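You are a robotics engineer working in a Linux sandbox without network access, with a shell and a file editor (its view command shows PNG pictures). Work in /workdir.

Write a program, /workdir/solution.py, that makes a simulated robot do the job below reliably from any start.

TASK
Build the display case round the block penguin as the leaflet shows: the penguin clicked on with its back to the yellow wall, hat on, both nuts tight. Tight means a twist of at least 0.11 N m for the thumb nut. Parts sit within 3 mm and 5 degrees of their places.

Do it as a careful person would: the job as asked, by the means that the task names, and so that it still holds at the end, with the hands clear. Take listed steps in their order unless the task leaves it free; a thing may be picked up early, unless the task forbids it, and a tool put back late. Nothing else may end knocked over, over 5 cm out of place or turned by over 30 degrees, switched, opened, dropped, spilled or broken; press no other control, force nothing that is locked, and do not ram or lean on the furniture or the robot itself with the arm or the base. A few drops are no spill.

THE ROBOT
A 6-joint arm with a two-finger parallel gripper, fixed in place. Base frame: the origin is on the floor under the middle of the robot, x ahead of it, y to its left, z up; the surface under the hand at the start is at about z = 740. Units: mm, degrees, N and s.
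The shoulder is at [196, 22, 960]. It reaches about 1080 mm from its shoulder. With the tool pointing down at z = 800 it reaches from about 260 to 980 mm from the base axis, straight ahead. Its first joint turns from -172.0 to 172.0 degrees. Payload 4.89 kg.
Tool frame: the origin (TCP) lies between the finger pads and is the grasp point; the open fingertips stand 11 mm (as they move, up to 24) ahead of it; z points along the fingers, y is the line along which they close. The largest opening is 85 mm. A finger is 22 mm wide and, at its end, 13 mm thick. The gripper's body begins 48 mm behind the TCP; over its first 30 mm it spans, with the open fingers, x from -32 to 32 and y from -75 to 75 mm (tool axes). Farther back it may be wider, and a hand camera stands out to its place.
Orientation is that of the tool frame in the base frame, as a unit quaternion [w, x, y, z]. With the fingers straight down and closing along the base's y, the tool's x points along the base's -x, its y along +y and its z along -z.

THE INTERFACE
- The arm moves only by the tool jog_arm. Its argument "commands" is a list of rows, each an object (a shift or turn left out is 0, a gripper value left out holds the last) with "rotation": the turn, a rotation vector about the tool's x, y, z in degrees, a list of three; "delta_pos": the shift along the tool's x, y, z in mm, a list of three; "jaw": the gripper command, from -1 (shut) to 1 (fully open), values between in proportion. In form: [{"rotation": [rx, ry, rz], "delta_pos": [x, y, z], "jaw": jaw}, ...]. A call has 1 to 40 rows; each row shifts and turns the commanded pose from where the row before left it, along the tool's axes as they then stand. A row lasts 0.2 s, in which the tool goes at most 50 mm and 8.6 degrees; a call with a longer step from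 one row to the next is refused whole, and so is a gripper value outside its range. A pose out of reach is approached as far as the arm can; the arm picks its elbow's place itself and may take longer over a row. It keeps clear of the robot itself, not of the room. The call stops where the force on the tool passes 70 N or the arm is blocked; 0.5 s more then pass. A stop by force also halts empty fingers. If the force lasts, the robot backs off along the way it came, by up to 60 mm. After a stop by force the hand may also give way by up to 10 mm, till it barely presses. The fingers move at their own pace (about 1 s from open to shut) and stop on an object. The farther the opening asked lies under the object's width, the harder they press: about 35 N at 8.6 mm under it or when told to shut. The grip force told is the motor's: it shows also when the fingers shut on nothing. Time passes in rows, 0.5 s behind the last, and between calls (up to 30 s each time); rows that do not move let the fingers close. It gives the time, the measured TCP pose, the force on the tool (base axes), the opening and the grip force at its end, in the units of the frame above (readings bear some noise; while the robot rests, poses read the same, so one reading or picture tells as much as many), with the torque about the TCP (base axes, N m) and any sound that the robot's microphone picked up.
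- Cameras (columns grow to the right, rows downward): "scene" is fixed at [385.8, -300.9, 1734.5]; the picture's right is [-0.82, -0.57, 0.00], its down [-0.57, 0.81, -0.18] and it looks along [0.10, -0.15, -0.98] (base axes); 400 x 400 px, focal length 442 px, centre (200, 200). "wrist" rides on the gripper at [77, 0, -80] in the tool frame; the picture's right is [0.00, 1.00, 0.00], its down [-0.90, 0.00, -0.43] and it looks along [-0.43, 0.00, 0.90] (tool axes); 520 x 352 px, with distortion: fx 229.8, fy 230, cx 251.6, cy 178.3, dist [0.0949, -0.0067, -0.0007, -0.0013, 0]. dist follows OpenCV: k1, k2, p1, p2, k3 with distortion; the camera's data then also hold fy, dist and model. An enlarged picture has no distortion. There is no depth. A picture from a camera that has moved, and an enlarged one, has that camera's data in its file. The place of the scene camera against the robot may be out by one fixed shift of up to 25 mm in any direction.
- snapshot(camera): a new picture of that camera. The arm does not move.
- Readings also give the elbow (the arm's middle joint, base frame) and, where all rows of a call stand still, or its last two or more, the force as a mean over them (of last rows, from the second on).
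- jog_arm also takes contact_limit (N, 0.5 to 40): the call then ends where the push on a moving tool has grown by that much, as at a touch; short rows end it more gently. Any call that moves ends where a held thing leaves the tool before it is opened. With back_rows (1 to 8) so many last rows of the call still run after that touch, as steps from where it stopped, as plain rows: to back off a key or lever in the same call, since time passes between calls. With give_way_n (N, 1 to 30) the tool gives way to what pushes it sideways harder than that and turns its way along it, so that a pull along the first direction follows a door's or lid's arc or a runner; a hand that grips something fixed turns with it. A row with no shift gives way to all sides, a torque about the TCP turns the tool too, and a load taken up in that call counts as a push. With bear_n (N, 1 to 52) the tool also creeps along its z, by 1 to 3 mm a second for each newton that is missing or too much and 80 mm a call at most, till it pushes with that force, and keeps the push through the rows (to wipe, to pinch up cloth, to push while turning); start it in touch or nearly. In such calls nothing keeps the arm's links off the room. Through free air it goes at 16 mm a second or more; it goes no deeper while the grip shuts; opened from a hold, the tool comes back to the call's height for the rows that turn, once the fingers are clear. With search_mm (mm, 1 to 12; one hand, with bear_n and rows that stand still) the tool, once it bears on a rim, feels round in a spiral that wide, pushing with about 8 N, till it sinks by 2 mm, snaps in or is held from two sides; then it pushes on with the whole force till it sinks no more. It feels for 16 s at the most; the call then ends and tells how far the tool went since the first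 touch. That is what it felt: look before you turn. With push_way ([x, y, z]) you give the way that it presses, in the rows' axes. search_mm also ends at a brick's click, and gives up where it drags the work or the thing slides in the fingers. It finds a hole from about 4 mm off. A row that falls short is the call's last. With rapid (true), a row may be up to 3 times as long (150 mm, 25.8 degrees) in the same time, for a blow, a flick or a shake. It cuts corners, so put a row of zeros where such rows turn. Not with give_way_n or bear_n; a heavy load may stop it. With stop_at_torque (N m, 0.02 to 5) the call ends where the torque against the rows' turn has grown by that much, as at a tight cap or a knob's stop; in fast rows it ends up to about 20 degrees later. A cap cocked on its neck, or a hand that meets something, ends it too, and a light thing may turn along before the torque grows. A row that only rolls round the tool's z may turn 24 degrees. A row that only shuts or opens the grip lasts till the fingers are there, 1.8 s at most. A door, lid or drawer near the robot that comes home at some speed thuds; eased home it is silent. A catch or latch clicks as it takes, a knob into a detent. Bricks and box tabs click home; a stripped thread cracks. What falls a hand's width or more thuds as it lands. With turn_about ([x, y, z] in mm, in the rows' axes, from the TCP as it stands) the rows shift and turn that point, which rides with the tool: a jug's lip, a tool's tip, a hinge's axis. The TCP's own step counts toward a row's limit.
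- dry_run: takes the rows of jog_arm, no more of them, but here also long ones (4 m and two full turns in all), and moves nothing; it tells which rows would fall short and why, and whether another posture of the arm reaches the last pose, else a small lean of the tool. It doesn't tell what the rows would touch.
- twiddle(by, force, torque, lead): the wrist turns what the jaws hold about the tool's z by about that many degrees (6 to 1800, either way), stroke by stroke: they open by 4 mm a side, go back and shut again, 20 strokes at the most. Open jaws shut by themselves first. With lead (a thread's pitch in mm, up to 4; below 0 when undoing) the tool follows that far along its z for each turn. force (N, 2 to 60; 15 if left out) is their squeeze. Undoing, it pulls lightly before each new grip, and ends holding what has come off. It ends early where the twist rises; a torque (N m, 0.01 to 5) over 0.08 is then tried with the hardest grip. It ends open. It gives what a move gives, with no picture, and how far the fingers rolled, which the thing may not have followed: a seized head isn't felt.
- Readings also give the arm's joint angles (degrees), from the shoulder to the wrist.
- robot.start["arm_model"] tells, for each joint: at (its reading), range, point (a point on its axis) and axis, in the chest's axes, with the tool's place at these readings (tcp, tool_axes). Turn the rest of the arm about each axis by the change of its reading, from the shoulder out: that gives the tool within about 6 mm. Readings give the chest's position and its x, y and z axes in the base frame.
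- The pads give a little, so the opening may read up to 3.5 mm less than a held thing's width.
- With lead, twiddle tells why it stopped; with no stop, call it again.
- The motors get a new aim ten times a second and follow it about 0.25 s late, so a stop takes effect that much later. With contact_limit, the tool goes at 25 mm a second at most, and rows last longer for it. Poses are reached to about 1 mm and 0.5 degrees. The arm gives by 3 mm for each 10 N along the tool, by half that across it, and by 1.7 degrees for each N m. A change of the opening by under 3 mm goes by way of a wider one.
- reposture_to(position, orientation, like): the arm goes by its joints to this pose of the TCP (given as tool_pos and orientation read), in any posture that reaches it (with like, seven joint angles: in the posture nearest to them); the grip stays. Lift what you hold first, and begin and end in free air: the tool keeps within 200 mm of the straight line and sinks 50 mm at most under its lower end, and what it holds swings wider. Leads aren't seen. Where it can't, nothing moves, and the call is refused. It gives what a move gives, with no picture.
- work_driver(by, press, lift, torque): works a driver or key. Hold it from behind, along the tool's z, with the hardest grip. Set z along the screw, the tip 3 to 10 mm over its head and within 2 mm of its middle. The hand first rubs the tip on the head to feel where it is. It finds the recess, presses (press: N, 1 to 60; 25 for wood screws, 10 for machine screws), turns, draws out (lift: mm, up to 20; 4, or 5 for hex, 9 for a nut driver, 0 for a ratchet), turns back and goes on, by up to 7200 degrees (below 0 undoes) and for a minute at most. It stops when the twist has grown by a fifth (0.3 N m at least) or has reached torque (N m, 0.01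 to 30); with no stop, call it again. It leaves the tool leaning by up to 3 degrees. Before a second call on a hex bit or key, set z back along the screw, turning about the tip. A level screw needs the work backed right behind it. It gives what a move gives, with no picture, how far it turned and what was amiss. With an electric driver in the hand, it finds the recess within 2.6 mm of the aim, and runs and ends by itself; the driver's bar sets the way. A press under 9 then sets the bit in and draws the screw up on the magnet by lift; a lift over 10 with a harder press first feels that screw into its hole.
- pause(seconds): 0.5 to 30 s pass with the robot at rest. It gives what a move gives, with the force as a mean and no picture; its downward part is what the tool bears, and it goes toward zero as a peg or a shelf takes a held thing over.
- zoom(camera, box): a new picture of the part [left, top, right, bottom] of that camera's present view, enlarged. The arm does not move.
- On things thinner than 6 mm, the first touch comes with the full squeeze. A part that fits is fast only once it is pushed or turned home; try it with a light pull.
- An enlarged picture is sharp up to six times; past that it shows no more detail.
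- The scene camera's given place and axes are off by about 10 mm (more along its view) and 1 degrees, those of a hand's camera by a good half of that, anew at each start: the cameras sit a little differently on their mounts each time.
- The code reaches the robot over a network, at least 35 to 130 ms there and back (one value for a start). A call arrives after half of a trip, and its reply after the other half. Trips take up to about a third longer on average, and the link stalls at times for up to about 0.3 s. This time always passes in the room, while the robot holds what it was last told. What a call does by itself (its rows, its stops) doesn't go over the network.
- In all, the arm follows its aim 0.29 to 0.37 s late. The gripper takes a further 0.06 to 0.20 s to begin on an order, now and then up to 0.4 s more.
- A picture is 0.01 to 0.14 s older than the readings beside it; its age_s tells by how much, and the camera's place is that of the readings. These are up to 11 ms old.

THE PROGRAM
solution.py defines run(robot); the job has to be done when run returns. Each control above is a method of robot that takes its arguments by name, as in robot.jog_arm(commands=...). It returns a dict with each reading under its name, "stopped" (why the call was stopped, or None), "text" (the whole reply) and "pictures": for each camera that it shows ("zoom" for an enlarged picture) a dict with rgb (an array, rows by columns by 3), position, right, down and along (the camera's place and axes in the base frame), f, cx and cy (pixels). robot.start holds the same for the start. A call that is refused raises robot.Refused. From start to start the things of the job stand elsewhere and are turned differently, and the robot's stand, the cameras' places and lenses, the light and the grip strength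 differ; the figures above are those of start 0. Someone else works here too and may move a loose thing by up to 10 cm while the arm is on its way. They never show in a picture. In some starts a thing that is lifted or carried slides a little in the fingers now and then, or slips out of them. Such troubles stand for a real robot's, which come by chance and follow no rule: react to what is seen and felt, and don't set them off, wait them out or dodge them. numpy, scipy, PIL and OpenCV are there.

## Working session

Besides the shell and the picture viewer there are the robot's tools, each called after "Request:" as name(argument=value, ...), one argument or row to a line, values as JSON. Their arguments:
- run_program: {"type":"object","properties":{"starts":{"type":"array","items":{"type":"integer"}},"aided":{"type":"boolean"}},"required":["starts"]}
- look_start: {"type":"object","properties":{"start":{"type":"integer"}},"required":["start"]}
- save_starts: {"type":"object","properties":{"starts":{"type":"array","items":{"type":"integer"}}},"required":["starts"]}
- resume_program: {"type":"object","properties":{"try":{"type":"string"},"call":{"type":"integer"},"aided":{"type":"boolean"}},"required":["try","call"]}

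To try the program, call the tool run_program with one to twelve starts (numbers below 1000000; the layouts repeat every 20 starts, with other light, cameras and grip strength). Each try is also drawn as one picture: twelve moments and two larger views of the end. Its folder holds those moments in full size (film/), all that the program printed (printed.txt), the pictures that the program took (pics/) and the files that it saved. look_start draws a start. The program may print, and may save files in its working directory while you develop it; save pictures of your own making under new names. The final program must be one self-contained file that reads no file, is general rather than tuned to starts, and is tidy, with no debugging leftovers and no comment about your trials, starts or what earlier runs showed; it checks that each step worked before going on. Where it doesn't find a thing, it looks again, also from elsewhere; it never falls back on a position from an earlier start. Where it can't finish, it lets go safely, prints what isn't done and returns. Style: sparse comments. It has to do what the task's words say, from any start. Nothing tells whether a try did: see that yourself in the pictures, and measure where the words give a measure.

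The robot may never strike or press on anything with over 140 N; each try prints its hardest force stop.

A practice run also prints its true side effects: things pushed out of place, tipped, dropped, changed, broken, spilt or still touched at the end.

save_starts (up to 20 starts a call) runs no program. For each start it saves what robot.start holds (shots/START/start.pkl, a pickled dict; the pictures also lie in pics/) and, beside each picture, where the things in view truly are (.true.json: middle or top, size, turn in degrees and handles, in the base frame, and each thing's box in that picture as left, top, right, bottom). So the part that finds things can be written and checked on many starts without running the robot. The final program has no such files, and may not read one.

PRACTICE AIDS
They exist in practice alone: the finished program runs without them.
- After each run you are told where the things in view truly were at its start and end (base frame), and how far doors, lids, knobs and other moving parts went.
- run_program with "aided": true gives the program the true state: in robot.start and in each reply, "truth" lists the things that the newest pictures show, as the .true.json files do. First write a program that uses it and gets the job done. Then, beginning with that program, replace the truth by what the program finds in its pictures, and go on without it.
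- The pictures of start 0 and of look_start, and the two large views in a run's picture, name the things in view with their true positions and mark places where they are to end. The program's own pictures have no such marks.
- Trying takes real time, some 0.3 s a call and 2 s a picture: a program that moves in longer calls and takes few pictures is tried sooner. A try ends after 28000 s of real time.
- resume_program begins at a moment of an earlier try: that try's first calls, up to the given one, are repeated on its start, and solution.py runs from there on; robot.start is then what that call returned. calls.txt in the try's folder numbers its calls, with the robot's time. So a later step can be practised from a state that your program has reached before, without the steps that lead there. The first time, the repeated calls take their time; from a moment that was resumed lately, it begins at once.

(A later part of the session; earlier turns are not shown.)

```bash
cd /workdir; ls; cat src/a_geom.py src/b_models.py
```

```text
base.py
dbg.py
dev.py
e1.py
e2.py
e3.py
e4.py
g1.py
g2.py
g3.py
g4.py
m.py
mount0.pkl
pics
runs
shots
solution.py
src
start0
t1.py
t2.py
t_common.py
tab.py
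v
"""Builds the display case round the block penguin.

Every part is a model of convex solids. The models are found in the wrist camera's pictures by
colour, fitted to their edges, and used again to keep the hand clear of its surroundings.
"""
import functools
import itertools

import cv2
import numpy as np
from scipy import ndimage
from scipy.spatial import ConvexHull
from scipy.spatial.transform import Rotation


# ---------------------------------------------------------------- geometry

def rot(v):
    return Rotation.from_rotvec(v, degrees=True).as_matrix()


def rotvec(R):
    return Rotation.from_matrix(R[:3, :3]).as_rotvec(degrees=True)


def frame(p=(0, 0, 0), R=None):
    T = np.eye(4)
    T[:3, 3] = p
    if R is not None:
        T[:3, :3] = R
    return T


def shift(x=0.0, y=0.0, z=0.0):
    return frame((x, y, z))


def turn(x=0.0, y=0.0, z=0.0):
    return frame(R=rot([x, y, z]))


def inv(T):
    return frame(-T[:3, :3].T @ T[:3, 3], T[:3, :3].T)


def apply(T, P):
    return np.asarray(P, float) @ T[:3, :3].T + T[:3, 3]


def unit(v):
    return v / np.maximum(np.linalg.norm(v, axis=-1, keepdims=True), 1e-9)


def wrap(a, period=360.0):
    return (a + period / 2) % period - period / 2


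def yaw_of(T):
    return np.degrees(np.arctan2(T[1, 0], T[0, 0]))


def tilt_of(T):
    return np.degrees(np.arccos(np.clip(abs(T[2, 2]), 0, 1)))


def gap(A, B):
    return np.linalg.norm(A[:3, 3] - B[:3, 3])


class Solid:
    """A convex piece of one colour."""

    def __init__(self, points, colour, creases=False, edges=True):
        self.points, self.colour, self.creases = np.asarray(points, float), colour, creases
        hull = ConvexHull(self.points)
        eq = hull.equations
        self.planes = eq[np.unique(eq.round(5), axis=0, return_index=True)[1]]
        self.facets = self.points[hull.simplices], eq[:, :3]
        self.edges = [(*self.points[np.delete(hull.simplices[i], k)], eq[i, :3], eq[j, :3])
                      for i in range(len(eq)) for k, j in enumerate(hull.neighbors[i])
                      if edges and i < j and eq[i, :3] @ eq[j, :3] < 0.9999]


def box(x, y, z, colour=None, bevel=0.0, **options):
    x, y, z = [(-s, s) if np.isscalar(s) else sorted(s) for s in (x, y, z)]
    points = [(a, b, c) for a in x for b in y for c in (z[0], z[1] - bevel)]
    if bevel:
        points += [(a, b, z[1]) for a in (x[0] + bevel, x[1] - bevel) for b in (y[0] + bevel, y[1] - bevel)]
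    return Solid(points, colour, **options)


def lathe(x, y, profile, colour, sides=24, **options):
    angles = np.arange(sides) * 2 * np.pi / sides
    return Solid([(x + r * np.cos(a), y + r * np.sin(a), z) for r, z in profile for a in angles], colour, **options)


class Model:
    def __init__(self, solids, step=2.0):
        self.solids = solids
        self.planes = np.vstack([s.planes for s in solids])
        self.starts = np.cumsum([0] + [len(s.planes) for s in solids[:-1]])
        self.colours = np.array([s.colour for s in solids])
        self.corners = np.vstack([s.points for s in solids])
        self.centre = (self.corners.min(0) + self.corners.max(0)) / 2
        self.radius = np.linalg.norm(self.corners - self.centre, axis=1).max()
        rows = []
        for i, s in enumerate(solids):
            for a, b, n1, n2 in s.edges:
                length = np.linalg.norm(b - a)
                count = int(np.clip(length / step + 0.53, 1, 30))
                if length > 0.45:
                    rows += [(*(a + (b - a) * (k + 0.5) / count), *(b - a) / length, *n1, *n2, i, s.creases)
                             for k in range(count)]
        rows = np.array(rows).reshape(-1, 14)
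        own = rows[:, 12].astype(int)
        merged = (self.depth(rows[:, :3]) < 0.02) & (self.colours == self.colours[own][:, None])
        self.samples = rows[merged.sum(1) < 2]

    @functools.cache
    def surface(self, spacing):
        """Points spread over the outside, with the normal and the colour at each."""
        rng = np.random.default_rng(0)
        points, normals, colours = [], [], []
        for s in self.solids:
            corners, facing = s.facets
            area = np.linalg.norm(np.cross(corners[:, 1] - corners[:, 0], corners[:, 2] - corners[:, 0]), axis=1) / 2
            count = int(area.sum() / spacing ** 2) + 1
            which = np.searchsorted(np.cumsum(area), (np.arange(count) + 0.5) / count * area.sum())
            points.append((corners[which] * rng.dirichlet([1, 1, 1], count)[..., None]).sum(1))
            normals.append(facing[which])
            colours += [s.colour] * count
        points, normals = np.vstack(points), np.vstack(normals)
        outside = self.depth(points + 0.1 * normals).min(1) > 0
        return points[outside], normals[outside], np.array(colours)[outside]

    def skin(self):
        """Points along the edges and over the faces, for clearance checks."""
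        along = [np.linspace(a, b, int(np.linalg.norm(b - a) / 4) + 2) for s in self.solids for a, b, _, _ in s.edges]
        return np.vstack(along + [self.surface(7.0)[0]])

    def depth(self, P):
        """Signed distance (a lower bound) from each point to each solid."""
        return np.maximum.reduceat(P @ self.planes[:, :3].T + self.planes[:, 3], self.starts, axis=1)

    def cast(self, eye, P, grow=0.0):
        """Where the rays from eye to P (0 to 1) enter each solid; inf where they miss."""
        start = self.planes[:, :3] @ eye + self.planes[:, 3] - grow
        rate = (P - eye) @ self.planes[:, :3].T
        rate[np.abs(rate) < 1e-9] = 1e-9
        t = -start / rate
        enter = np.maximum.reduceat(np.where(rate < 0, t, 0), self.starts, axis=1)
        leave = np.minimum.reduceat(np.where(rate > 0, t, np.inf), self.starts, axis=1)
        return np.where(enter < leave, enter, np.inf)


# ---------------------------------------------------------------- the parts

RGB = dict(dark=(45, 45, 48), floor=(150, 150, 148), metal=(150, 152, 160), peg=(125, 127, 135), gold=(175, 135, 30),
           red=(150, 35, 35), white=(200, 200, 200), board=(175, 175, 175), wood=(165, 120, 80), pane=(150, 165, 175),
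           hole=(25, 22, 20))


def colour_step(front, behind):
    if not behind:
        return np.zeros(3)
    a, b = np.array(RGB[front], float), np.array(RGB[behind], float)
    d = a - b
    tint = d - d.mean()
    if np.linalg.norm(tint) > 45 and min(a.max(), b.max()) > 100:
        return unit(tint)
    return unit(d) if np.linalg.norm(d) > 110 else np.zeros(3)


def post_solids(x=0.0, y=0.0, z=0.0):
    return [box((x + a * 2.13, x + a * 8.9), (y + b * 2.13, y + b * 8.9), (z, z + 100), 'metal', creases=True)
            for a in (-1, 1) for b in (-1, 1)] + [
        box((x - 5.42, x + 5.42), (y - 5.42, y + 5.42), (z, z + 99.99), 'metal', creases=True)]


def rod(x, y, top):
    return lathe(x, y, [(2.4, BASE), (2.4, top - 1.5), (1.4, top)], 'metal', 12, creases=True)


# The plinth's origin is the middle of its underside; the yellow wall is on its +y side.
CORNER, BASE, FLOOR, POST_TOP, ROD_TOP = 46.0, 20.0, 24.0, 120.0, 135.4
HEAD, LID_THICK, PEG = 66.0, 5.0, 9.5
PLINTH = Model([box(61.7, 61.7, (0, BASE), 'dark', 0.6), box(44, 36.6, (BASE, FLOOR), 'floor'),
                box(36.6, 44, (BASE, FLOOR - 0.01), 'floor'),
                box(7.75, 7.75, (FLOOR, FLOOR + PEG), 'peg', 1.3, creases=True),
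                box(40, (CORNER - 1.5, CORNER + 1.5), (BASE, 119), 'gold')]
               + [s for x in (-CORNER, CORNER)
                  for s in (*post_solids(x, CORNER, BASE), rod(x, CORNER, 126), rod(x, -CORNER, ROD_TOP))], 2.5)
PENGUIN = Model([box(24.7, 16.7, (0, 42), 'dark'), box(16.7, 16.7, (41, HEAD + 0.2), 'dark'),
                 box(7.75, 7.75, (HEAD + 0.2, HEAD + PEG), 'peg', 1.3), box(8.6, (-24.7, -16.7), (48, 54), 'gold'),
                 box(15.5, (-16.8, -16.7), (6, 40), 'white', edges=False)]
                + [s for a in (-1, 1) for s in (box((a * 7.4, a * 24.6), (-24.7, -16.7), (0, 6), 'gold'),
                                                box((a * 24, a * 32.7), 8.7, (12, 36), 'dark'))], 1.5)
HAT = Model([box(16.5, 16.5, (0, 18), 'red'), box(8.6, 8.6, (18, 24), 'white')], 1.0)
POST = Model(post_solids(), 1.5)
PANE = Model([box(40, 1.5, (0, 99), 'pane', creases=True)])
LID = Model([box(58, 58, (0, LID_THICK), 'dark'), lathe(0, 0, [(12.9, LID_THICK), (12.9, 25)], 'dark', edges=False),
             lathe(0, 0, [(13, 25), (13, 26), (12, 27)], 'gold')])
NUT = Model([lathe(0, 0, [(11.3, 0), (11.3, 13.5), (10.8, 14)], 'gold', 32),
             lathe(0, 0, [(2.6, 14), (2.6, 14.05)], 'hole', 16)], 1.0)

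# The work board's origin is the middle of its top; +y points away from the robot, to the leaflet.
BOARD_THICK, BOARD_HALF = 8.0, np.array([300.0, 155.0])
SLOTS, PINS = [(-200, -110), (-200, -55), (-200, 0)], [(190, -100), (260, -100)]
PLATE = Model([box(*BOARD_HALF, (-BOARD_THICK, 0), 'board')], 8.0)
RACKS = Model([box((x - 44.8, x + 44.8), (y + s * 2.4, y + s * 11.8), (0, 20), 'wood')
               for x, y in SLOTS for s in (-1, 1)], 3.0)
KEEP_OUT = Model([box(2000, 2000, (-100, -BOARD_THICK)), box(*BOARD_HALF, (-BOARD_THICK, 0)),
                  box((345, 700), 400, (-BOARD_THICK, 45)),
                  Solid([(x, y, z) for x in (-340, 350) for y, z in ((180, -8), (315, 262), (450, 262), (450, -8))],
                        None)], 1e3)


def tip_reach(opening):
    """How far the fingertips stand ahead of the TCP."""
    return np.sqrt(57.0 ** 2 - (opening / 2 - 5.2) ** 2) - 32.3


@functools.cache
def hand_model(opening, with_camera=True):
    y, z = opening / 2, tip_reach(opening)
    solids = [box(32, 45, (-85, -48)), box(39, 42, (-260, -78))]
    if with_camera:
        solids += [box((62, 102), 18, (-112, -70)), box((30, 70), 5, (-112, -90))]
    for s in (-1, 1):
        solids += [box(11, (s * y, s * (y + 7.5)), (z - 38, z)),
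                   box(8, (s * (y + 7), s * (y + 13.5)), (z - 38, z - 4)),
                   box(14, (s * (y + 10), s * (y + 33)), (z - 58, z - 39)),
                   box(14, (s * 60, s * 75), (-95, -30)),
                   Solid([(a, s * (b + c), d) for a in (-19.5, 19.5) for c in (-6, 6)
                          for b, d in ((y + 7.5, z - 38), (y + 7.5, z - 46), (12.7, -78))], None)]
    return Model(solids, step=1e3)
```

```bash
cd /workdir; cat src/c_fit.py src/e_arm.py
```

```text
# ---------------------------------------------------------------- pictures and edge fitting

class View:
    """A wrist picture, with the hand's pose and the camera's corrected mount."""

    def __init__(self, picture, camera, opening):
        self.camera, self.opening = camera, opening
        self.rgb = np.asarray(picture['rgb'], np.float32)
        self.smooth = cv2.GaussianBlur(self.rgb, (0, 0), 0.7)
        self.f, self.c = picture['f'], np.array([picture['cx'], picture['cy']]) - 0.5
        self.hand = stated_pose(picture) @ inv(camera.stated)

    @property
    def pose(self):
        return self.hand @ self.camera.mount

    @property
    def eye(self):
        return self.pose[:3, 3]

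    def project(self, P):
        X = apply(inv(self.pose), P)
        return X[..., :2] / np.maximum(X[..., 2:], 1e-3) * self.f + self.c

    def rays(self, uv):
        d = (np.asarray(uv, float) - self.c) / self.f
        return np.concatenate([d, np.ones_like(d[..., :1])], -1) @ self.pose[:3, :3].T

    def on_plane(self, uv, z):
        d = self.rays(uv)
        return self.eye + d * (z - self.eye[2]) / d[..., 2:]

    def inside(self, uv, margin=2):
        h, w = self.rgb.shape[:2]
        return (uv.min(-1) > margin) & (uv[..., 0] < w - 1 - margin) & (uv[..., 1] < h - 1 - margin)

    def unhidden(self, P, others=()):
        free = np.ones(len(P), bool)
        for model, T in [(hand_model(round(self.opening), False), self.hand), *others]:
            free &= model.cast(apply(inv(T), self.eye), apply(inv(T), P), 0.6).min(1) > 1
        return free


def stated_pose(picture):
    u, _, vt = np.linalg.svd(np.array([picture['right'], picture['down'], picture['along']], float).T)
    return frame(picture['position'], u @ vt)


def sample(image, uv):
    uv = uv.astype(np.float32)
    return cv2.remap(image, uv[..., 0], uv[..., 1], cv2.INTER_LINEAR, borderMode=cv2.BORDER_REPLICATE)


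def visible_edges(model, T, view, others, ground):
    """Edge points to be seen: index, outward direction and the colour step (zero if unknown)."""
    eye = apply(inv(T), view.eye)
    S = model.samples
    ray = unit(S[:, :3] - eye)
    front1, front2 = (ray * S[:, 6:9]).sum(1) < 0, (ray * S[:, 9:12]).sum(1) < 0
    outline = front1 != front2
    crease = front1 & front2 & (S[:, 13] > 0) & ((S[:, 6:9] * S[:, 9:12]).sum(1) < 0.5)
    index = np.flatnonzero((outline | crease) & view.inside(view.project(apply(T, S[:, :3])), 4)
                           & (np.abs((ray * S[:, 3:6]).sum(1)) < 0.995))
    S, ray, outline = S[index], ray[index], outline[index]
    P, own = S[:, :3], S[:, 12].astype(int)
    out = unit(np.cross(ray, S[:, 3:6]))
    out *= np.sign((out * (S[:, 6:9] + S[:, 9:12])).sum(1) + 1e-9)[:, None]
    inner, outer = model.cast(eye, P - 0.03 * out), model.cast(eye, P + 0.03 * out)
    reach = np.linalg.norm(P - eye, axis=1)
    keep = np.isfinite(inner.min(1)) & (inner.argmin(1) == own) & ((outer.min(1) - 1) * reach > -0.8)
    behind = np.where(np.isfinite(outer.min(1)), model.colours[outer.argmin(1)], ground or '')
    apart = (np.minimum(outer.min(1), 9) - 1) * reach > 1.5
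    step = np.array([colour_step(a, b) for a, b in zip(model.colours[own], behind)]).reshape(-1, 3)
    step[~outline] = 0
    keep &= step.any(1) | ((S[:, 13] > 0) & (apart | ~outline)) | ((behind == '') & outline)
    keep &= view.unhidden(apply(T, P), others)
    return index[keep], out[keep], step[keep]


class Profiles:
    """The edge strength across each visible model edge, and how a change of pose moves it."""

    def __init__(self, model, T, view, reach, pivot, others, ground):
        self.index, out, step = visible_edges(model, T, view, others, ground)
        S = model.samples[self.index]
        to_camera = inv(view.pose) @ T
        X = apply(to_camera, S[:, :3])
        uv = view.project(apply(T, S[:, :3]))
        along = unit(view.project(apply(T, S[:, :3] + 0.1 * S[:, 3:6])) - uv)
        normal = along[:, ::-1] * [1, -1]
        normal *= np.sign(((view.project(apply(T, S[:, :3] + 0.1 * out)) - uv) * normal).sum(1))[:, None]
        self.pixel = X[:, 2] / view.f
        self.uv, self.normal = uv, normal
        g = np.c_[normal, -(normal * X[:, :2]).sum(1) / X[:, 2]]
        h = g @ (to_camera @ pivot)[:3, :3]
        self.J = np.c_[h, np.radians(np.cross(apply(inv(pivot), S[:, :3]), h)), -g, -np.radians(np.cross(X, g))]
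        self.offsets = np.linspace(-reach, reach, 81)
        if not len(S):
            self.strength = np.zeros((0, 81))
            return
        at = uv[:, None] + normal[:, None] * (self.offsets / self.pixel[:, None])[..., None]
        half = np.maximum(0.7, reach / 60 / self.pixel)[:, None, None] * normal[:, None]
        change = sum(sample(view.smooth, at - half + k * along[:, None])
                     - sample(view.smooth, at + half + k * along[:, None]) for k in (-2, 0, 2)) / 3
        known = step.any(1)[:, None]
        strength = np.where(known, np.maximum((change * step[:, None]).sum(2), 0), np.linalg.norm(change, axis=2))
        self.strength = strength * view.inside(at, 1)


class Fit:
    def __init__(self, T, share, count, spread):
        self.T, self.share, self.count, self.spread = T, share, count, spread

    def good(self, share=0.6, count=25):
        return self.share >= share and self.count >= count


def best_shift(J, strength, offsets, sigma):
    """The pose change that lays most edges on strong picture edges, by a shrinking random search."""
    rng = np.random.default_rng(0)
    cell = offsets[1] - offsets[0]
    score = strength / (0.5 * strength.max(1, keepdims=True) + 0.5 * strength + 5)
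    rows = np.arange(len(J))
    pool, spread = np.zeros((1, 6)), np.minimum(sigma, 0.5 * offsets[-1] / (np.sqrt((J ** 2).mean(0)) + 1e-9))
    for width, count in ((5, 2500), (5, 800), (3, 800), (3, 600), (1, 500), (1, 400)):
        table = ndimage.uniform_filter1d(ndimage.maximum_filter1d(score, width, axis=1), 3, axis=1)
        table = np.pad(table, ((0, 0), (1, 1)))
        pool = np.vstack([pool, pool[rng.integers(len(pool), size=count)] + rng.normal(size=(count, 6)) * spread])
        at = np.clip(np.rint((pool @ J.T - offsets[0]) / cell).astype(int) + 1, 0, table.shape[1] - 1)
        total = table[rows, at].mean(1) - 0.002 * ((pool / sigma) ** 2).sum(1)
        pool, spread = pool[np.argsort(-total)[:12]], spread * 0.5
    return pool[0]


def nearest_peaks(strength, offsets, expected, width):
    left, mid, right = strength[:, :-2], strength[:, 1:-1], strength[:, 2:]
    peak = (mid >= left) & (mid > right) & (mid > 3)
    where = offsets[1:-1] + (offsets[1] - offsets[0]) * 0.5 * (right - left) / np.maximum(2 * mid - left - right, 1e-6)
    merit = peak * mid * np.exp(-0.5 * ((where - expected[:, None]) / width[:, None]) ** 2)
    rows, k = np.arange(len(mid)), merit.argmax(1)
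    return where[rows, k], np.where(merit[rows, k] > 0.05, mid[rows, k], 0)


def fit_edges(model, T, views, sigma, reach=3.0, pivot=np.eye(4), others=(), ground='board', prior=None,
              calibrate=False, tight=0.25):
    """Fits the model's pose to the pictures. sigma bounds shift and turn in the pivot's axes."""
    sigma = np.maximum(sigma, 1e-3)
    prior, camera = T if prior is None else prior, views[0].camera
    free = 12 if calibrate else 6
    weight0 = 1 / np.r_[sigma, 6, 6, 6, 1, 1, 1][:free] ** 2
    stages = [(reach, True)] * (reach > 1.6) + [(reach / 2.5, True)] * (reach > 5)
    stages += [(min(reach, 2.0), False), (1.2, False)]
    for span, search in stages:
        sets = [Profiles(model, T, v, span, pivot, others, ground) for v in views]
        J, strength, pixel = [np.concatenate([getattr(s, k) for s in sets]) for k in ('J', 'strength', 'pixel')]
        if len(J) < 8:
            return Fit(T, 0.0, 0, np.full(6, np.inf))
        offsets, J = sets[0].offsets, J[:, :free]
        D, E = inv(pivot) @ inv(T) @ prior @ pivot, inv(camera.mount) @ camera.stated
        home = np.r_[D[:3, 3], rotvec(D), E[:3, 3], rotvec(E)][:free]
        delta = np.zeros(free)
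        if search and not calibrate:
            few = slice(None, None, len(J) // 500 + 1)
            delta[:6] = best_shift(J[few], strength[few], offsets, sigma)
        first = span / 2 if calibrate else max(span / 6, 0.4)
        for width in np.geomspace(first, tight if span < 2.1 else first / 2, 6):
            width = np.hypot(width, 0.4 * pixel)
            where, height = nearest_peaks(strength, offsets, J @ delta, 1.5 * width)
            miss = (where - J @ delta) / width
            w = height / (height + 12) / (1 + miss ** 2) ** 2 / (0.3 ** 2 + pixel ** 2)
            H = J.T @ (J * w[:, None]) + np.diag(weight0)
            delta = np.linalg.solve(H, J.T @ (w * where) + weight0 * home)
        T = T @ pivot @ frame(delta[:3], rot(delta[3:6])) @ inv(pivot)
        if calibrate:
            camera.mount = camera.mount @ frame(delta[6:9], rot(delta[9:]))
    hit = (height > 4) & (np.abs(where - J @ delta) < np.hypot(1.4 * tight, 0.7 * pixel))
    return Fit(T, hit.mean(), int(hit.sum()), np.sqrt(np.diag(np.linalg.inv(H)))[:6])


# ---------------------------------------------------------------- the arm and its camera

DOWN = frame(R=np.diag([-1.0, 1.0, -1.0]))
WRIST_RANGE = 163.0


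class Failed(Exception):
    pass


def facing(p, heading, pitch=0.0):
    """The hand pointing down with its camera looking along heading; pitch raises the view."""
    return shift(*p) @ turn(z=heading) @ DOWN @ turn(y=-pitch)


def raised(T, dz):
    return shift(z=dz) @ T


def split_turn(T):
    """The hand's heading, and its lean from straight down as a rotation vector."""
    axis = np.cross([0, 0, -1], T[:3, 2])
    lean = unit(axis) * np.degrees(np.arctan2(np.linalg.norm(axis), -T[2, 2]))
    return yaw_of(rot(-lean) @ T[:3, :3] @ DOWN[:3, :3]), lean


class Arm:
    def __init__(self, robot):
        self.robot = robot
        self.read(robot.start)
        self.aim = self.at.copy()
        model = robot.start['arm_model']
        self.pivot = np.array(model['point'][0][:2])
        self.side = (np.array(model['tcp'][:2]) - self.pivot) @ model['axis'][1][:2]

    def read(self, reply):
        w, x, y, z = reply['orientation']
        self.at = frame(reply['tool_pos'], Rotation.from_quat([x, y, z, w]).as_matrix())
        self.opening, self.squeeze = reply['grip_width'], reply['grip_force']
        self.force = np.array(reply.get('mean force', reply['force']))
        self.reply, self.stopped = reply, reply['stopped']
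        return reply

    def shoulder_angle(self, T):
        x, y = apply(T, [0, 0, -240])[:2] - self.pivot
        return np.degrees(np.arctan2(y, x) - np.arcsin(np.clip(self.side / np.hypot(x, y), -1, 1)))

    def wrist_angle(self, T):
        return wrap(self.shoulder_angle(T) - split_turn(T)[0])

    def reaches(self, T):
        wrist = apply(T, [0, 0, -240])
        return abs(self.wrist_angle(T)) < WRIST_RANGE and 300 < np.hypot(*wrist[:2]) < 940

    def rows(self, poses, step, jaw=None):
        rows, now = [], self.aim
        for goal in poses:
            ends = [(T[:3, 3], self.shoulder_angle(T) - self.wrist_angle(T), split_turn(T)[1]) for T in (now, goal)]
            (p0, h0, l0), (p1, h1, l1) = ends
            count = int(max(np.linalg.norm(p1 - p0) / step, (abs(h1 - h0) + np.linalg.norm(l1 - l0)) / 8.2)) + 1
            for k in np.arange(1, count + 1) / count:
                T = frame(p0 + k * (p1 - p0), rot(l0 + k * (l1 - l0))) @ turn(z=h0 + k * (h1 - h0)) @ DOWN
                D, now = inv(now) @ T, T
                rows.append(dict(delta_pos=D[:3, 3].tolist(), rotation=rotvec(D).tolist()))
        if jaw is not None and rows:
            rows[0]['jaw'] = float(np.clip(jaw / 42.5 - 1, -1, 1))
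        return rows

    def move(self, *poses, step=45.0, settle=2, jaw=None, **options):
        """Goes through the poses; False if the arm was stopped on the way."""
        rows = self.rows(poses, step, jaw) + [{}] * settle
        for i in range(0, len(rows), 40):
            self.read(self.robot.jog_arm(commands=rows[i:i + 40], **options))
            if self.stopped:
                break
        self.aim = self.at.copy() if self.stopped or 'bear_n' in options else poses[-1].copy()
        return not self.stopped

    def grip(self, opening):
        self.read(self.robot.jog_arm(commands=[dict(jaw=float(np.clip(opening / 42.5 - 1, -1, 1)))] + [{}] * 2))


class Camera:
    def __init__(self, robot, arm):
        self.robot, self.arm = robot, arm
        self.lens = robot.start['pictures']['wrist']
        self.stated = inv(arm.at) @ stated_pose(self.lens)
        self.mount = self.stated.copy()

    def pose_for(self, target, distance, heading, pitch=0.0):
        """The hand's pose that puts the target on the camera's axis."""
        T = facing((0, 0, 0), heading, pitch)
        return shift(*(target - apply(T @ self.mount, [0, 0, distance]))) @ T

    def shoot(self, points, margin=6.0):
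        """An enlarged picture that takes in these points."""
        lens = self.lens
        height, width = lens['rgb'].shape[:2]
        X = apply(inv(self.arm.at @ self.mount), points)
        X[:, 2] = np.maximum(X[:, 2], 20)
        xy = X[:, :2] / X[:, 2:]
        r2 = np.minimum((xy ** 2).sum(1, keepdims=True), 2)
        uv = xy * (1 + lens['dist'][0] * r2 + lens['dist'][1] * r2 ** 2) * lens['f'] + [lens['cx'], lens['cy']]
        pad = margin * lens['f'] / X[:, 2:]
        size = np.array([width, height], float)
        low, high = np.clip((uv - pad).min(0), 0, size), np.clip((uv + pad).max(0), 0, size)
        half = size / 2 * np.clip(((high - low) / size).max(), 1 / 6, 0.96)
        middle = np.clip((low + high) / 2, half, size - half)
        reply = self.robot.zoom(camera='wrist', box=[int(round(v)) for v in (*(middle - half), *(middle + half))])
        return View(reply['pictures']['zoom'], self, self.arm.opening)
```

```bash
cd /workdir; cat t1.py; echo ------; cat t_common.py; echo ------; cat dbg.py; echo -----; cat dev.py; cat m.py
```

```text
def truth(name):
    return [t for t in DBG['truth0'] if t['name'].endswith(name)]
class J:
    def __init__(s, robot):
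        s.arm = Arm(robot); s.cam = Camera(robot, s.arm); s.robot = robot; s.placed = []
    def travel(s, goal, low=0, jaw=None):
        a = s.arm; z = 915 + low
        up = raised(a.aim, max(0, z - a.aim[2, 3])); over = raised(goal, max(0, z - goal[2, 3]))
        return a.move(up, over, goal, jaw=jaw, step=35)
    def grasp(s, T, heads, tipz, width):
        Gs = [turn(z=h) @ shift(z=tipz + tip_reach(width)) @ DOWN for h in heads]
        return min(Gs, key=lambda G: abs(s.arm.wrist_angle(T @ G)))
    def pick(s, model, T, G, width, sigma, lift, others=()):
        a = s.arm
        s.travel(T @ G @ shift(z=-45), 25, jaw=width + 20)
        v = s.cam.shoot(apply(T, model.corners))
        T = fit_edges(model, T, [v], sigma, 4, others=others).T
        a.move(T @ G @ shift(z=-10), T @ G, step=10)
        note('at grasp', P6(inv(T @ G) @ a.at))
        a.grip(0); note('grip', a.opening, a.squeeze, a.force)
        H = inv(a.at) @ T
        a.move(raised(a.aim, lift), step=10); note('lifted', a.opening, a.force)
        return s.inhand(model, H)[0]
    def inhand(s, model, H, extra=np.zeros((0, 3)), ground='board', others=()):
        v = s.cam.shoot(np.vstack([apply(s.arm.at @ H, model.corners), extra]))
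        f = fit_edges(model, v.hand @ H, [v], [2, .7, 1.5, 1, 3, 1.5], 3, inv(H) @ shift(z=12), ground=ground, others=others)
        H = inv(v.hand) @ f.T; note('H', P6(H @ DOWN))
        return H, v
    def align(s, H, goal):
        a = s.arm
        a.move(goal @ inv(H), step=10)
        note('align', P6(inv(goal) @ a.at @ H))
    def hover(s, model, H, local, entry, syms=(0,)):
        a = s.arm
        local = min([local @ turn(z=k) for k in syms], key=lambda L: abs(a.wrist_angle(s.P @ L @ inv(H))))
        s.travel(raised(s.P @ local, entry + 8) @ inv(H), H[2, 3])
        H, v = s.inhand(model, H, apply(s.P, PLINTH.corners) if model is PENGUIN else apply(s.P @ local, [[-20, -20, entry - 20], [20, 20, entry - 20]]), None)
        fit_edges(PLINTH, s.P, [v], [1, 1, 0, 0, 0, 1], 1.5, others=[(model, v.hand @ H)] + s.placed)
        goal = s.P @ local
        s.align(H, raised(goal, entry + 2))
        return H, goal
    def lower(s, H, goal, over, limit, step=4):
        a = s.arm
        a.move(raised(goal, -over) @ inv(H), step=step, contact_limit=limit)
        note('lowered', P6(inv(goal) @ a.at @ H), a.force)
        return (inv(goal) @ a.at @ H)[2, 3]
    def release(s, model, H, goal, width, lift=40):
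        a = s.arm
        a.move(raised(a.aim, max(0, a.force[2] * 0.25)), step=3); note('eased', a.force)
        a.grip(width + 12); a.move(raised(a.aim, lift), step=15)
        v = s.cam.shoot(apply(goal, model.corners))
        f = fit_edges(model, goal, [v], [1, 1, 2, 1, 1, 2], 3, others=[(PLINTH, s.P)] + s.placed, ground=None)
        s.placed.append((model, goal))
def run(robot):
    DBG['truth0'] = robot.start['truth']
    j = J(robot); a = j.arm; cam = j.cam
    def T0(t, z=None): return frame([*t['centre'][:2], t['foot_top_z'][0]], rot([0, 0, t['yaw']]))
    j.P = T0(truth('plinth')[0]); vs = []
    for h, p, d in ((-170, 0, 250), (-90, -25, 230), (-10, 10, 250), (70, -10, 230)):
        j.travel(cam.pose_for(apply(j.P, [0, 0, 60]), d, h, p), 30)
        vs.append(cam.shoot(apply(j.P, PLINTH.corners), 12))
    j.P = fit_edges(PLINTH, j.P, vs, [3, 3, 2, 0, 0, 3], 10, calibrate=True).T
    j.P = fit_edges(PLINTH, j.P, vs, [3, 3, 2, 0, 0, 3], 3, calibrate=True).T
    note('mount', P6(inv(cam.stated) @ cam.mount)); zb = j.P[2, 3]
    def T1(t): return frame([*t['centre'][:2], t['foot_top_z'][0] - 748 + zb], rot([0, 0, t['yaw']]))
    flat = [2, 2, 0, 0, 0, 2]
    T = T1(truth('penguin')[0]) @ shift(y=4)
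    H = j.pick(PENGUIN, T, j.grasp(T, [90], 46, 32), 32, flat, 25)
    H, goal = j.hover(PENGUIN, H, shift(z=FLOOR), PEG)
    j.lower(H, goal, 3, 6, 2); j.lower(H, goal, 10, 25, 2)
    j.release(PENGUIN, H, goal, 32, 60)
    T = T1(truth('hat')[0])
    H = j.pick(HAT, T, j.grasp(T, [0, 90, 180, 270], 3, 32), 32, flat, 25)
    H, goal = j.hover(HAT, H, shift(z=FLOOR + HEAD), PEG, (0, 90, 180, 270))
    j.lower(H, goal, 3, 6, 2); j.lower(H, goal, 10, 25, 2)
    j.release(HAT, H, goal, 32)
    for t, x in zip(truth('post'), (-CORNER, CORNER)):
        T = T1(t)
        H = j.pick(POST, T, j.grasp(T, [0, 90, 180, 270], 75, 18), 18, [1, 1, 0, .5, .5, 2], 45)
        H, goal = j.hover(POST, H, shift(x, -CORNER, BASE), ROD_TOP - BASE, (0, 90, 180, 270))
        z = j.lower(H, goal, -105, 6, 2)
        if z > 110: return
        j.lower(H, goal, 3, 12, 5)
        j.release(POST, H, goal, 18)
    for t, L in zip(truth('pane'), (shift(-CORNER, 0, BASE) @ turn(z=90), shift(CORNER, 0, BASE) @ turn(z=90), shift(0, -CORNER, BASE))):
        T = frame([*t['centre'][:2], zb + 49.5], rot([0, 0, t['yaw']])) @ shift(z=-49.5)
        H = j.pick(PANE, T, j.grasp(T, [0, 180], 77, 3), 3, [1, 1, 0, 1.5, 0, 1], 35)
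        H, goal = j.hover(PANE, H, L, 100, (0, 180))
        z = j.lower(H, goal, -90, 6, 2)
        if z > 95:
            a.move(a.aim, settle=3, bear_n=10, search_mm=2); note('searched', P6(inv(goal) @ a.at @ H), a.reply['text'])
        z = j.lower(H, goal, 3, 12, 5)
        if z > 50: return
        j.release(PANE, H, goal, 3)
    T = T1(truth('lid')[0])
    H = j.pick(LID, T, j.grasp(T, [0, 90, 180, 270], 8, 26), 26, flat, 25)
    H, goal = j.hover(LID, H, shift(z=POST_TOP), ROD_TOP - POST_TOP, (0, 90, 180, 270))
    j.lower(H, goal, 3, 8, 2)
    j.release(LID, H, goal, 26)
    for t, x in zip(truth('nut'), (-CORNER, CORNER)):
        T = T1(t)
        H = j.pick(NUT, T, j.grasp(T, np.arange(0, 360, 15), 2.5, 22), 22, [2, 2, 0, 0, 0, 0], 25)
        H, goal = j.hover(NUT, H, shift(x, -CORNER, POST_TOP + LID_THICK), ROD_TOP - POST_TOP - LID_THICK, np.arange(0, 360, 15))
        j.lower(H, goal, 3, 4, 1)
        for k in range(4):
            a.read(robot.twiddle(by=1080, force=15, torque=0.15, lead=1.0)); a.aim = a.at.copy()
            note(a.reply['text'].replace('\n', '; '), P6(inv(goal) @ a.at @ H))
            if 'twist' in a.reply['text']: break
        j.release(NUT, H, goal, 22)
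------

def truth(name):
    return [t for t in DBG['truth0'] if t['name'].endswith(name)]
class J:
    def __init__(s, robot):
        s.arm = Arm(robot); s.cam = Camera(robot, s.arm); s.robot = robot; s.placed = []
    def travel(s, goal, low=0, jaw=None):
        a = s.arm; z = 915 + low
        up = raised(a.aim, max(0, z - a.aim[2, 3])); over = raised(goal, max(0, z - goal[2, 3]))
        return a.move(up, over, goal, jaw=jaw, step=35)
    def grasp(s, T, heads, tipz, width):
        Gs = [turn(z=h) @ shift(z=tipz + tip_reach(width)) @ DOWN for h in heads]
        return min(Gs, key=lambda G: abs(s.arm.wrist_angle(T @ G)))
    def pick(s, model, T, G, width, sigma, lift, others=()):
        a = s.arm
        s.travel(T @ G @ shift(z=-45), 25, jaw=width + 20)
        v = s.cam.shoot(apply(T, model.corners))
        T = fit_edges(model, T, [v], sigma, 4, others=others).T
        a.move(T @ G @ shift(z=-10), T @ G, step=10)
        note('at grasp', P6(inv(T @ G) @ a.at))
        a.grip(0); note('grip', a.opening, a.squeeze, a.force)
        H = inv(a.at) @ T
        a.move(raised(a.aim, lift), step=10); note('lifted', a.opening, a.force)
        return s.inhand(model, H)[0]
    def inhand(s, model, H, extra=np.zeros((0, 3)), ground='board', others=()):
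        v = s.cam.shoot(np.vstack([apply(s.arm.at @ H, model.corners), extra]))
        f = fit_edges(model, v.hand @ H, [v], [2, .7, 1.5, 1, 3, 1.5], 3, inv(H) @ shift(z=12), ground=ground, others=others)
        H = inv(v.hand) @ f.T; note('H', P6(H @ DOWN))
        return H, v
    def align(s, H, goal):
        a = s.arm
        a.move(goal @ inv(H), step=10)
        note('align', P6(inv(goal) @ a.at @ H))
    def hover(s, model, H, local, entry, syms=(0,)):
        a = s.arm
        local = min([local @ turn(z=k) for k in syms], key=lambda L: abs(a.wrist_angle(s.P @ L @ inv(H))))
        s.travel(raised(s.P @ local, entry + 8) @ inv(H), H[2, 3])
        H, v = s.inhand(model, H, apply(s.P, PLINTH.corners) if model is PENGUIN else apply(s.P @ local, [[-20, -20, entry - 20], [20, 20, entry - 20]]), None)
        fit_edges(PLINTH, s.P, [v], [1, 1, 0, 0, 0, 1], 1.5, others=[(model, v.hand @ H)] + s.placed)
        goal = s.P @ local
        s.align(H, raised(goal, entry + 2))
        return H, goal
    def lower(s, H, goal, over, limit, step=4):
        a = s.arm
        a.move(raised(goal, -over) @ inv(H), step=step, contact_limit=limit)
        note('lowered', P6(inv(goal) @ a.at @ H), a.force)
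        return (inv(goal) @ a.at @ H)[2, 3]
    def release(s, model, H, goal, width, lift=40):
        a = s.arm
        a.move(raised(a.aim, max(0, a.force[2] * 0.25)), step=3); note('eased', a.force)
        a.grip(width + 12); a.move(raised(a.aim, lift), step=15)
        v = s.cam.shoot(apply(goal, model.corners))
        f = fit_edges(model, goal, [v], [1, 1, 2, 1, 1, 2], 3, others=[(PLINTH, s.P)] + s.placed, ground=None)
        s.placed.append((model, goal))
------


# ======== debug hooks
import pickle, time
np.set_printoptions(precision=2, suppress=True, linewidth=200)
DBG = dict(n=0, views=0, truth=None, t=0)
def P6(T):
    return 'p=%s r=%s' % (T[:3, 3], rotvec(T))
def note(*a):
    print('[%3d %.0fs]' % (DBG.get('calls', 0), DBG['t']), *a)
def _overlay(m, T, v, others, ground, text):
    im = cv2.resize(v.rgb[:, :, ::-1].astype(np.uint8), None, fx=1.5, fy=1.5, interpolation=cv2.INTER_CUBIC)
    i, o, st = visible_edges(m, T, v, others, ground)
    for u, k in zip(v.project(apply(T, m.samples[i, :3])), st.any(1)):
        cv2.circle(im, tuple(np.rint(((u + .5) * 1.5 - .5) * 8).astype(int)), 7, (0, 255, 0) if k else (255, 0, 255), -1, cv2.LINE_AA, 3)
    cv2.putText(im, text, (3, im.shape[0] - 6), 0, 0.5, (0, 0, 255), 1)
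    return im
_fit = fit_edges
def fit_edges(model, T, views, sigma, reach=3.0, pivot=np.eye(4), others=(), ground='board', **kw):
    f = _fit(model, T, views, sigma, reach, pivot, others, ground, **kw)
    name = ([k for k, v in globals().items() if v is model] + ['model'])[0]
    DBG['n'] += 1
    D = inv(pivot) @ inv(T) @ f.T @ pivot
    note('fit%03d' % DBG['n'], name, 'views', [getattr(v, 'id', 0) for v in views], 'share %.2f n %d' % (f.share, f.count), 'd', np.r_[D[:3, 3], rotvec(D)], 'at', f.T[:3, 3], 'yaw %.2f tilt %.2f' % (yaw_of(f.T), tilt_of(f.T)))
    cv2.imwrite('f%03d_%s.jpg' % (DBG['n'], name), _overlay(model, f.T, views[-1], others, ground, '%s %.2f %d' % (name, f.share, f.count)), [1, 88])
    return f
_shoot = Camera.shoot
def shoot(self, *a, **k):
    v = _shoot(self, *a, **k)
    DBG['views'] += 1; v.id = DBG['views']
    pickle.dump(dict(rgb=v.rgb.astype(np.uint8), f=v.f, c=v.c, hand=v.hand, opening=v.opening, mount=self.mount, stated=self.stated, at=self.arm.at, truth=DBG['truth']), open('v%03d.pkl' % v.id, 'wb'))
    return v
Camera.shoot = shoot
class Spy:
    def __init__(s, r):
        s.r = r; s.start = r.start; s.Refused = r.Refused; DBG['truth'] = r.start.get('truth'); DBG['calls'] = 0
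    def __getattr__(s, k):
        def call(**kw):
            d = getattr(s.r, k)(**kw)
            DBG['calls'] += 1; DBG['t'] = d.get('t', DBG['t'])
            if d.get('truth'): DBG['truth'] = d['truth']
            extra = {a: b for a, b in d.items() if not a.startswith('stopped') and a not in ('stopped', 'text', 't', 'tool_pos', 'orientation', 'force', 'torque', 'grip_width', 'grip_force', 'joint angles', 'elbow', "joints allow a turn about the tool's z of", 'chest position', 'chest axes', 'truth', 'pictures', 'mean force')}
            opts = {a: b for a, b in kw.items() if a != 'commands'}
            if 'tool_pos' in d and (opts or d['stopped'] or extra or np.linalg.norm(d['force']) > 4):
                note('   ', k, opts, '->', (d['stopped'] or '-')[:60].replace('the force on the tool changed by as much ', 'TOUCH '), d['tool_pos'], 'F', d.get('mean force', d['force']), 'M', d['torque'], 'w', d['grip_width'], d['grip_force'], extra or '')
            return d
        return call
_run = run
def run(robot):
    t = time.process_time()
    try:
        _run(Spy(robot))
    finally:
        print('cpu', time.process_time() - t)
-----
import pickle,glob,sys
def load(*names):
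    src=''.join(open(f'/workdir/src/{n}').read() for n in names)
    return compile(src,'solution_src','exec')
exec(load('a_geom.py','b_models.py','c_fit.py'))
np.set_printoptions(precision=2,suppress=True,linewidth=170)
class Cam:
    def __init__(s,start):
        q=start['orientation'];H=frame(start['tool_pos'],Rotation.from_quat([*q[1:],q[0]]).as_matrix())
        s.stated=inv(H)@stated_pose(start['pictures']['wrist']);s.mount=s.stated.copy()
def overlay(items,v,sc=2,others=(),ground='board'):
    im=cv2.resize(v.rgb[:,:,::-1].astype(np.uint8),None,fx=sc,fy=sc,interpolation=cv2.INTER_CUBIC)
    for m,T in items:
        i,o,st=visible_edges(m,T,v,others,ground)
        for u,k in zip(v.project(apply(T,m.samples[i,:3])),st.any(1)):
            cv2.circle(im,tuple(np.rint(((u+.5)*sc-.5)*8).astype(int)),9,(0,255,0) if k else (255,0,255),-1,cv2.LINE_AA,3)
    return im
def grid(ims,cols,out):
    H=max(i.shape[0] for i in ims);W=max(i.shape[1] for i in ims)
    r=[np.pad(i,((0,H-i.shape[0]),(0,W-i.shape[1]),(0,0))) for i in ims]
    while len(r)%cols:r.append(r[0]*0)
    cv2.imwrite(out,np.vstack([np.hstack(r[i:i+cols]) for i in range(0,len(r),cols)]))
def dimfit(build,D,keys,T,views,sig,cal=False,spans=(3,2,1.2,1,1),ground='board',width=None):
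    cam=views[0].camera
    for span in spans:
        m=build(D);Js=[];S=[];px=[]
        from scipy.spatial import cKDTree
        def key(S): 
            t=S[:,3:6]; return np.c_[S[:,:3],S[:,12]*10,np.abs(t)]
        ms=[]
        for k in keys:
            m2=build({**D,k:D[k]+1e-3});d=(m2.samples[cKDTree(key(m2.samples)).query(key(m.samples))[1],:3]-m.samples[:,:3])/1e-3
            d[np.abs(d).max(1)>5]=0;ms.append(d)
        for v in views:
            p=Profiles(m,T,v,span,np.eye(4),(),ground)
            cols=[]
            cols=[(p.J[:,:3]*d[p.index]).sum(1) for d in ms]
            Js.append(np.column_stack([p.J]+cols));S.append(p.strength);px.append(p.pixel)
        J=np.vstack(Js);S=np.vstack(S);px=np.concatenate(px)
        w0=1/np.r_[np.maximum(sig,1e-3),np.array([6,6,6,1,1,1])*(1 if cal else 1e-4),[3]*len(keys)]**2
        dl=np.zeros(J.shape[1])
        for wd in np.geomspace(span/2,max(span/6,0.15),8):
            wd=np.hypot(wd,.4*px)
            wh,h=nearest_peaks(S,p.offsets,J@dl,1.5*wd);mi=(wh-J@dl)/wd
            w=h/(h+12)/(1+mi**2)**2/(0.3**2+px**2)
            H=J.T@(J*w[:,None])+np.diag(w0);dl=np.linalg.solve(H,J.T@(w*wh))
        T=T@frame(dl[:3],rot(dl[3:6]));cam.mount=cam.mount@frame(dl[6:9],rot(dl[9:12]))
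        D={**D,**{k:D[k]+x for k,x in zip(keys,dl[12:])}}
        r=(wh-J@dl)[h>4]
    sd=np.sqrt(np.diag(np.linalg.inv(H)));E=inv(cam.stated)@cam.mount
    print('n',len(J),'med',np.median(np.abs(r)).round(3),'T',T[:3,3],yaw_of(T).round(2),tilt_of(T).round(2),'cam',E[:3,3],rotvec(E),'sd',sd[:12])
    print({k:(round(float(D[k]),2),round(float(s),2)) for k,s in zip(keys,sd[12:])})
    return D,T
def loadviews(run, ids=None, cam=None, usemount=False):
    fs=sorted(glob.glob(f'/workdir/runs/{run}/v[0-9]*.pkl')) if ids is None else [f'/workdir/runs/{run}/v{i:03d}.pkl' for i in ids]
    out=[]
    for f in fs:
        d=pickle.load(open(f,'rb'))
        if cam is None:
            cam=Cam.__new__(Cam);cam.stated=d['stated'];cam.mount=(d['mount'] if usemount else d['stated']).copy()
        v=View.__new__(View);v.camera=cam;v.opening=d['opening'];v.rgb=d['rgb'].astype(np.float32);v.smooth=cv2.GaussianBlur(v.rgb,(0,0),0.7)
        v.f,v.c,v.hand,v.truth,v.at=d['f'],d['c'],d['hand'],d['truth'],d['at'];v.id=int(f[-7:-4]);out.append(v)
    return out
import sys,cv2,numpy as np,glob
out,cols,sc=sys.argv[1],int(sys.argv[2]),float(sys.argv[3])
ims=[cv2.imread(f) for f in sys.argv[4:]]
H=max(i.shape[0] for i in ims);W=max(i.shape[1] for i in ims)
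r=[]
for f,i in zip(sys.argv[4:],ims):
    c=np.zeros((H,W,3),np.uint8);c[:i.shape[0],:i.shape[1]]=i
    c=cv2.resize(c,None,fx=sc,fy=sc,interpolation=cv2.INTER_CUBIC if sc>1 else cv2.INTER_AREA)
    cv2.putText(c,'/'.join(f.split('/')[-2:])[-28:-4],(3,12),0,0.45,(255,0,255),1);r.append(c)
while len(r)%cols: r.append(r[0]*0)
cv2.imwrite(out,np.vstack([np.hstack(r[i:i+cols]) for i in range(0,len(r),cols)]))
```

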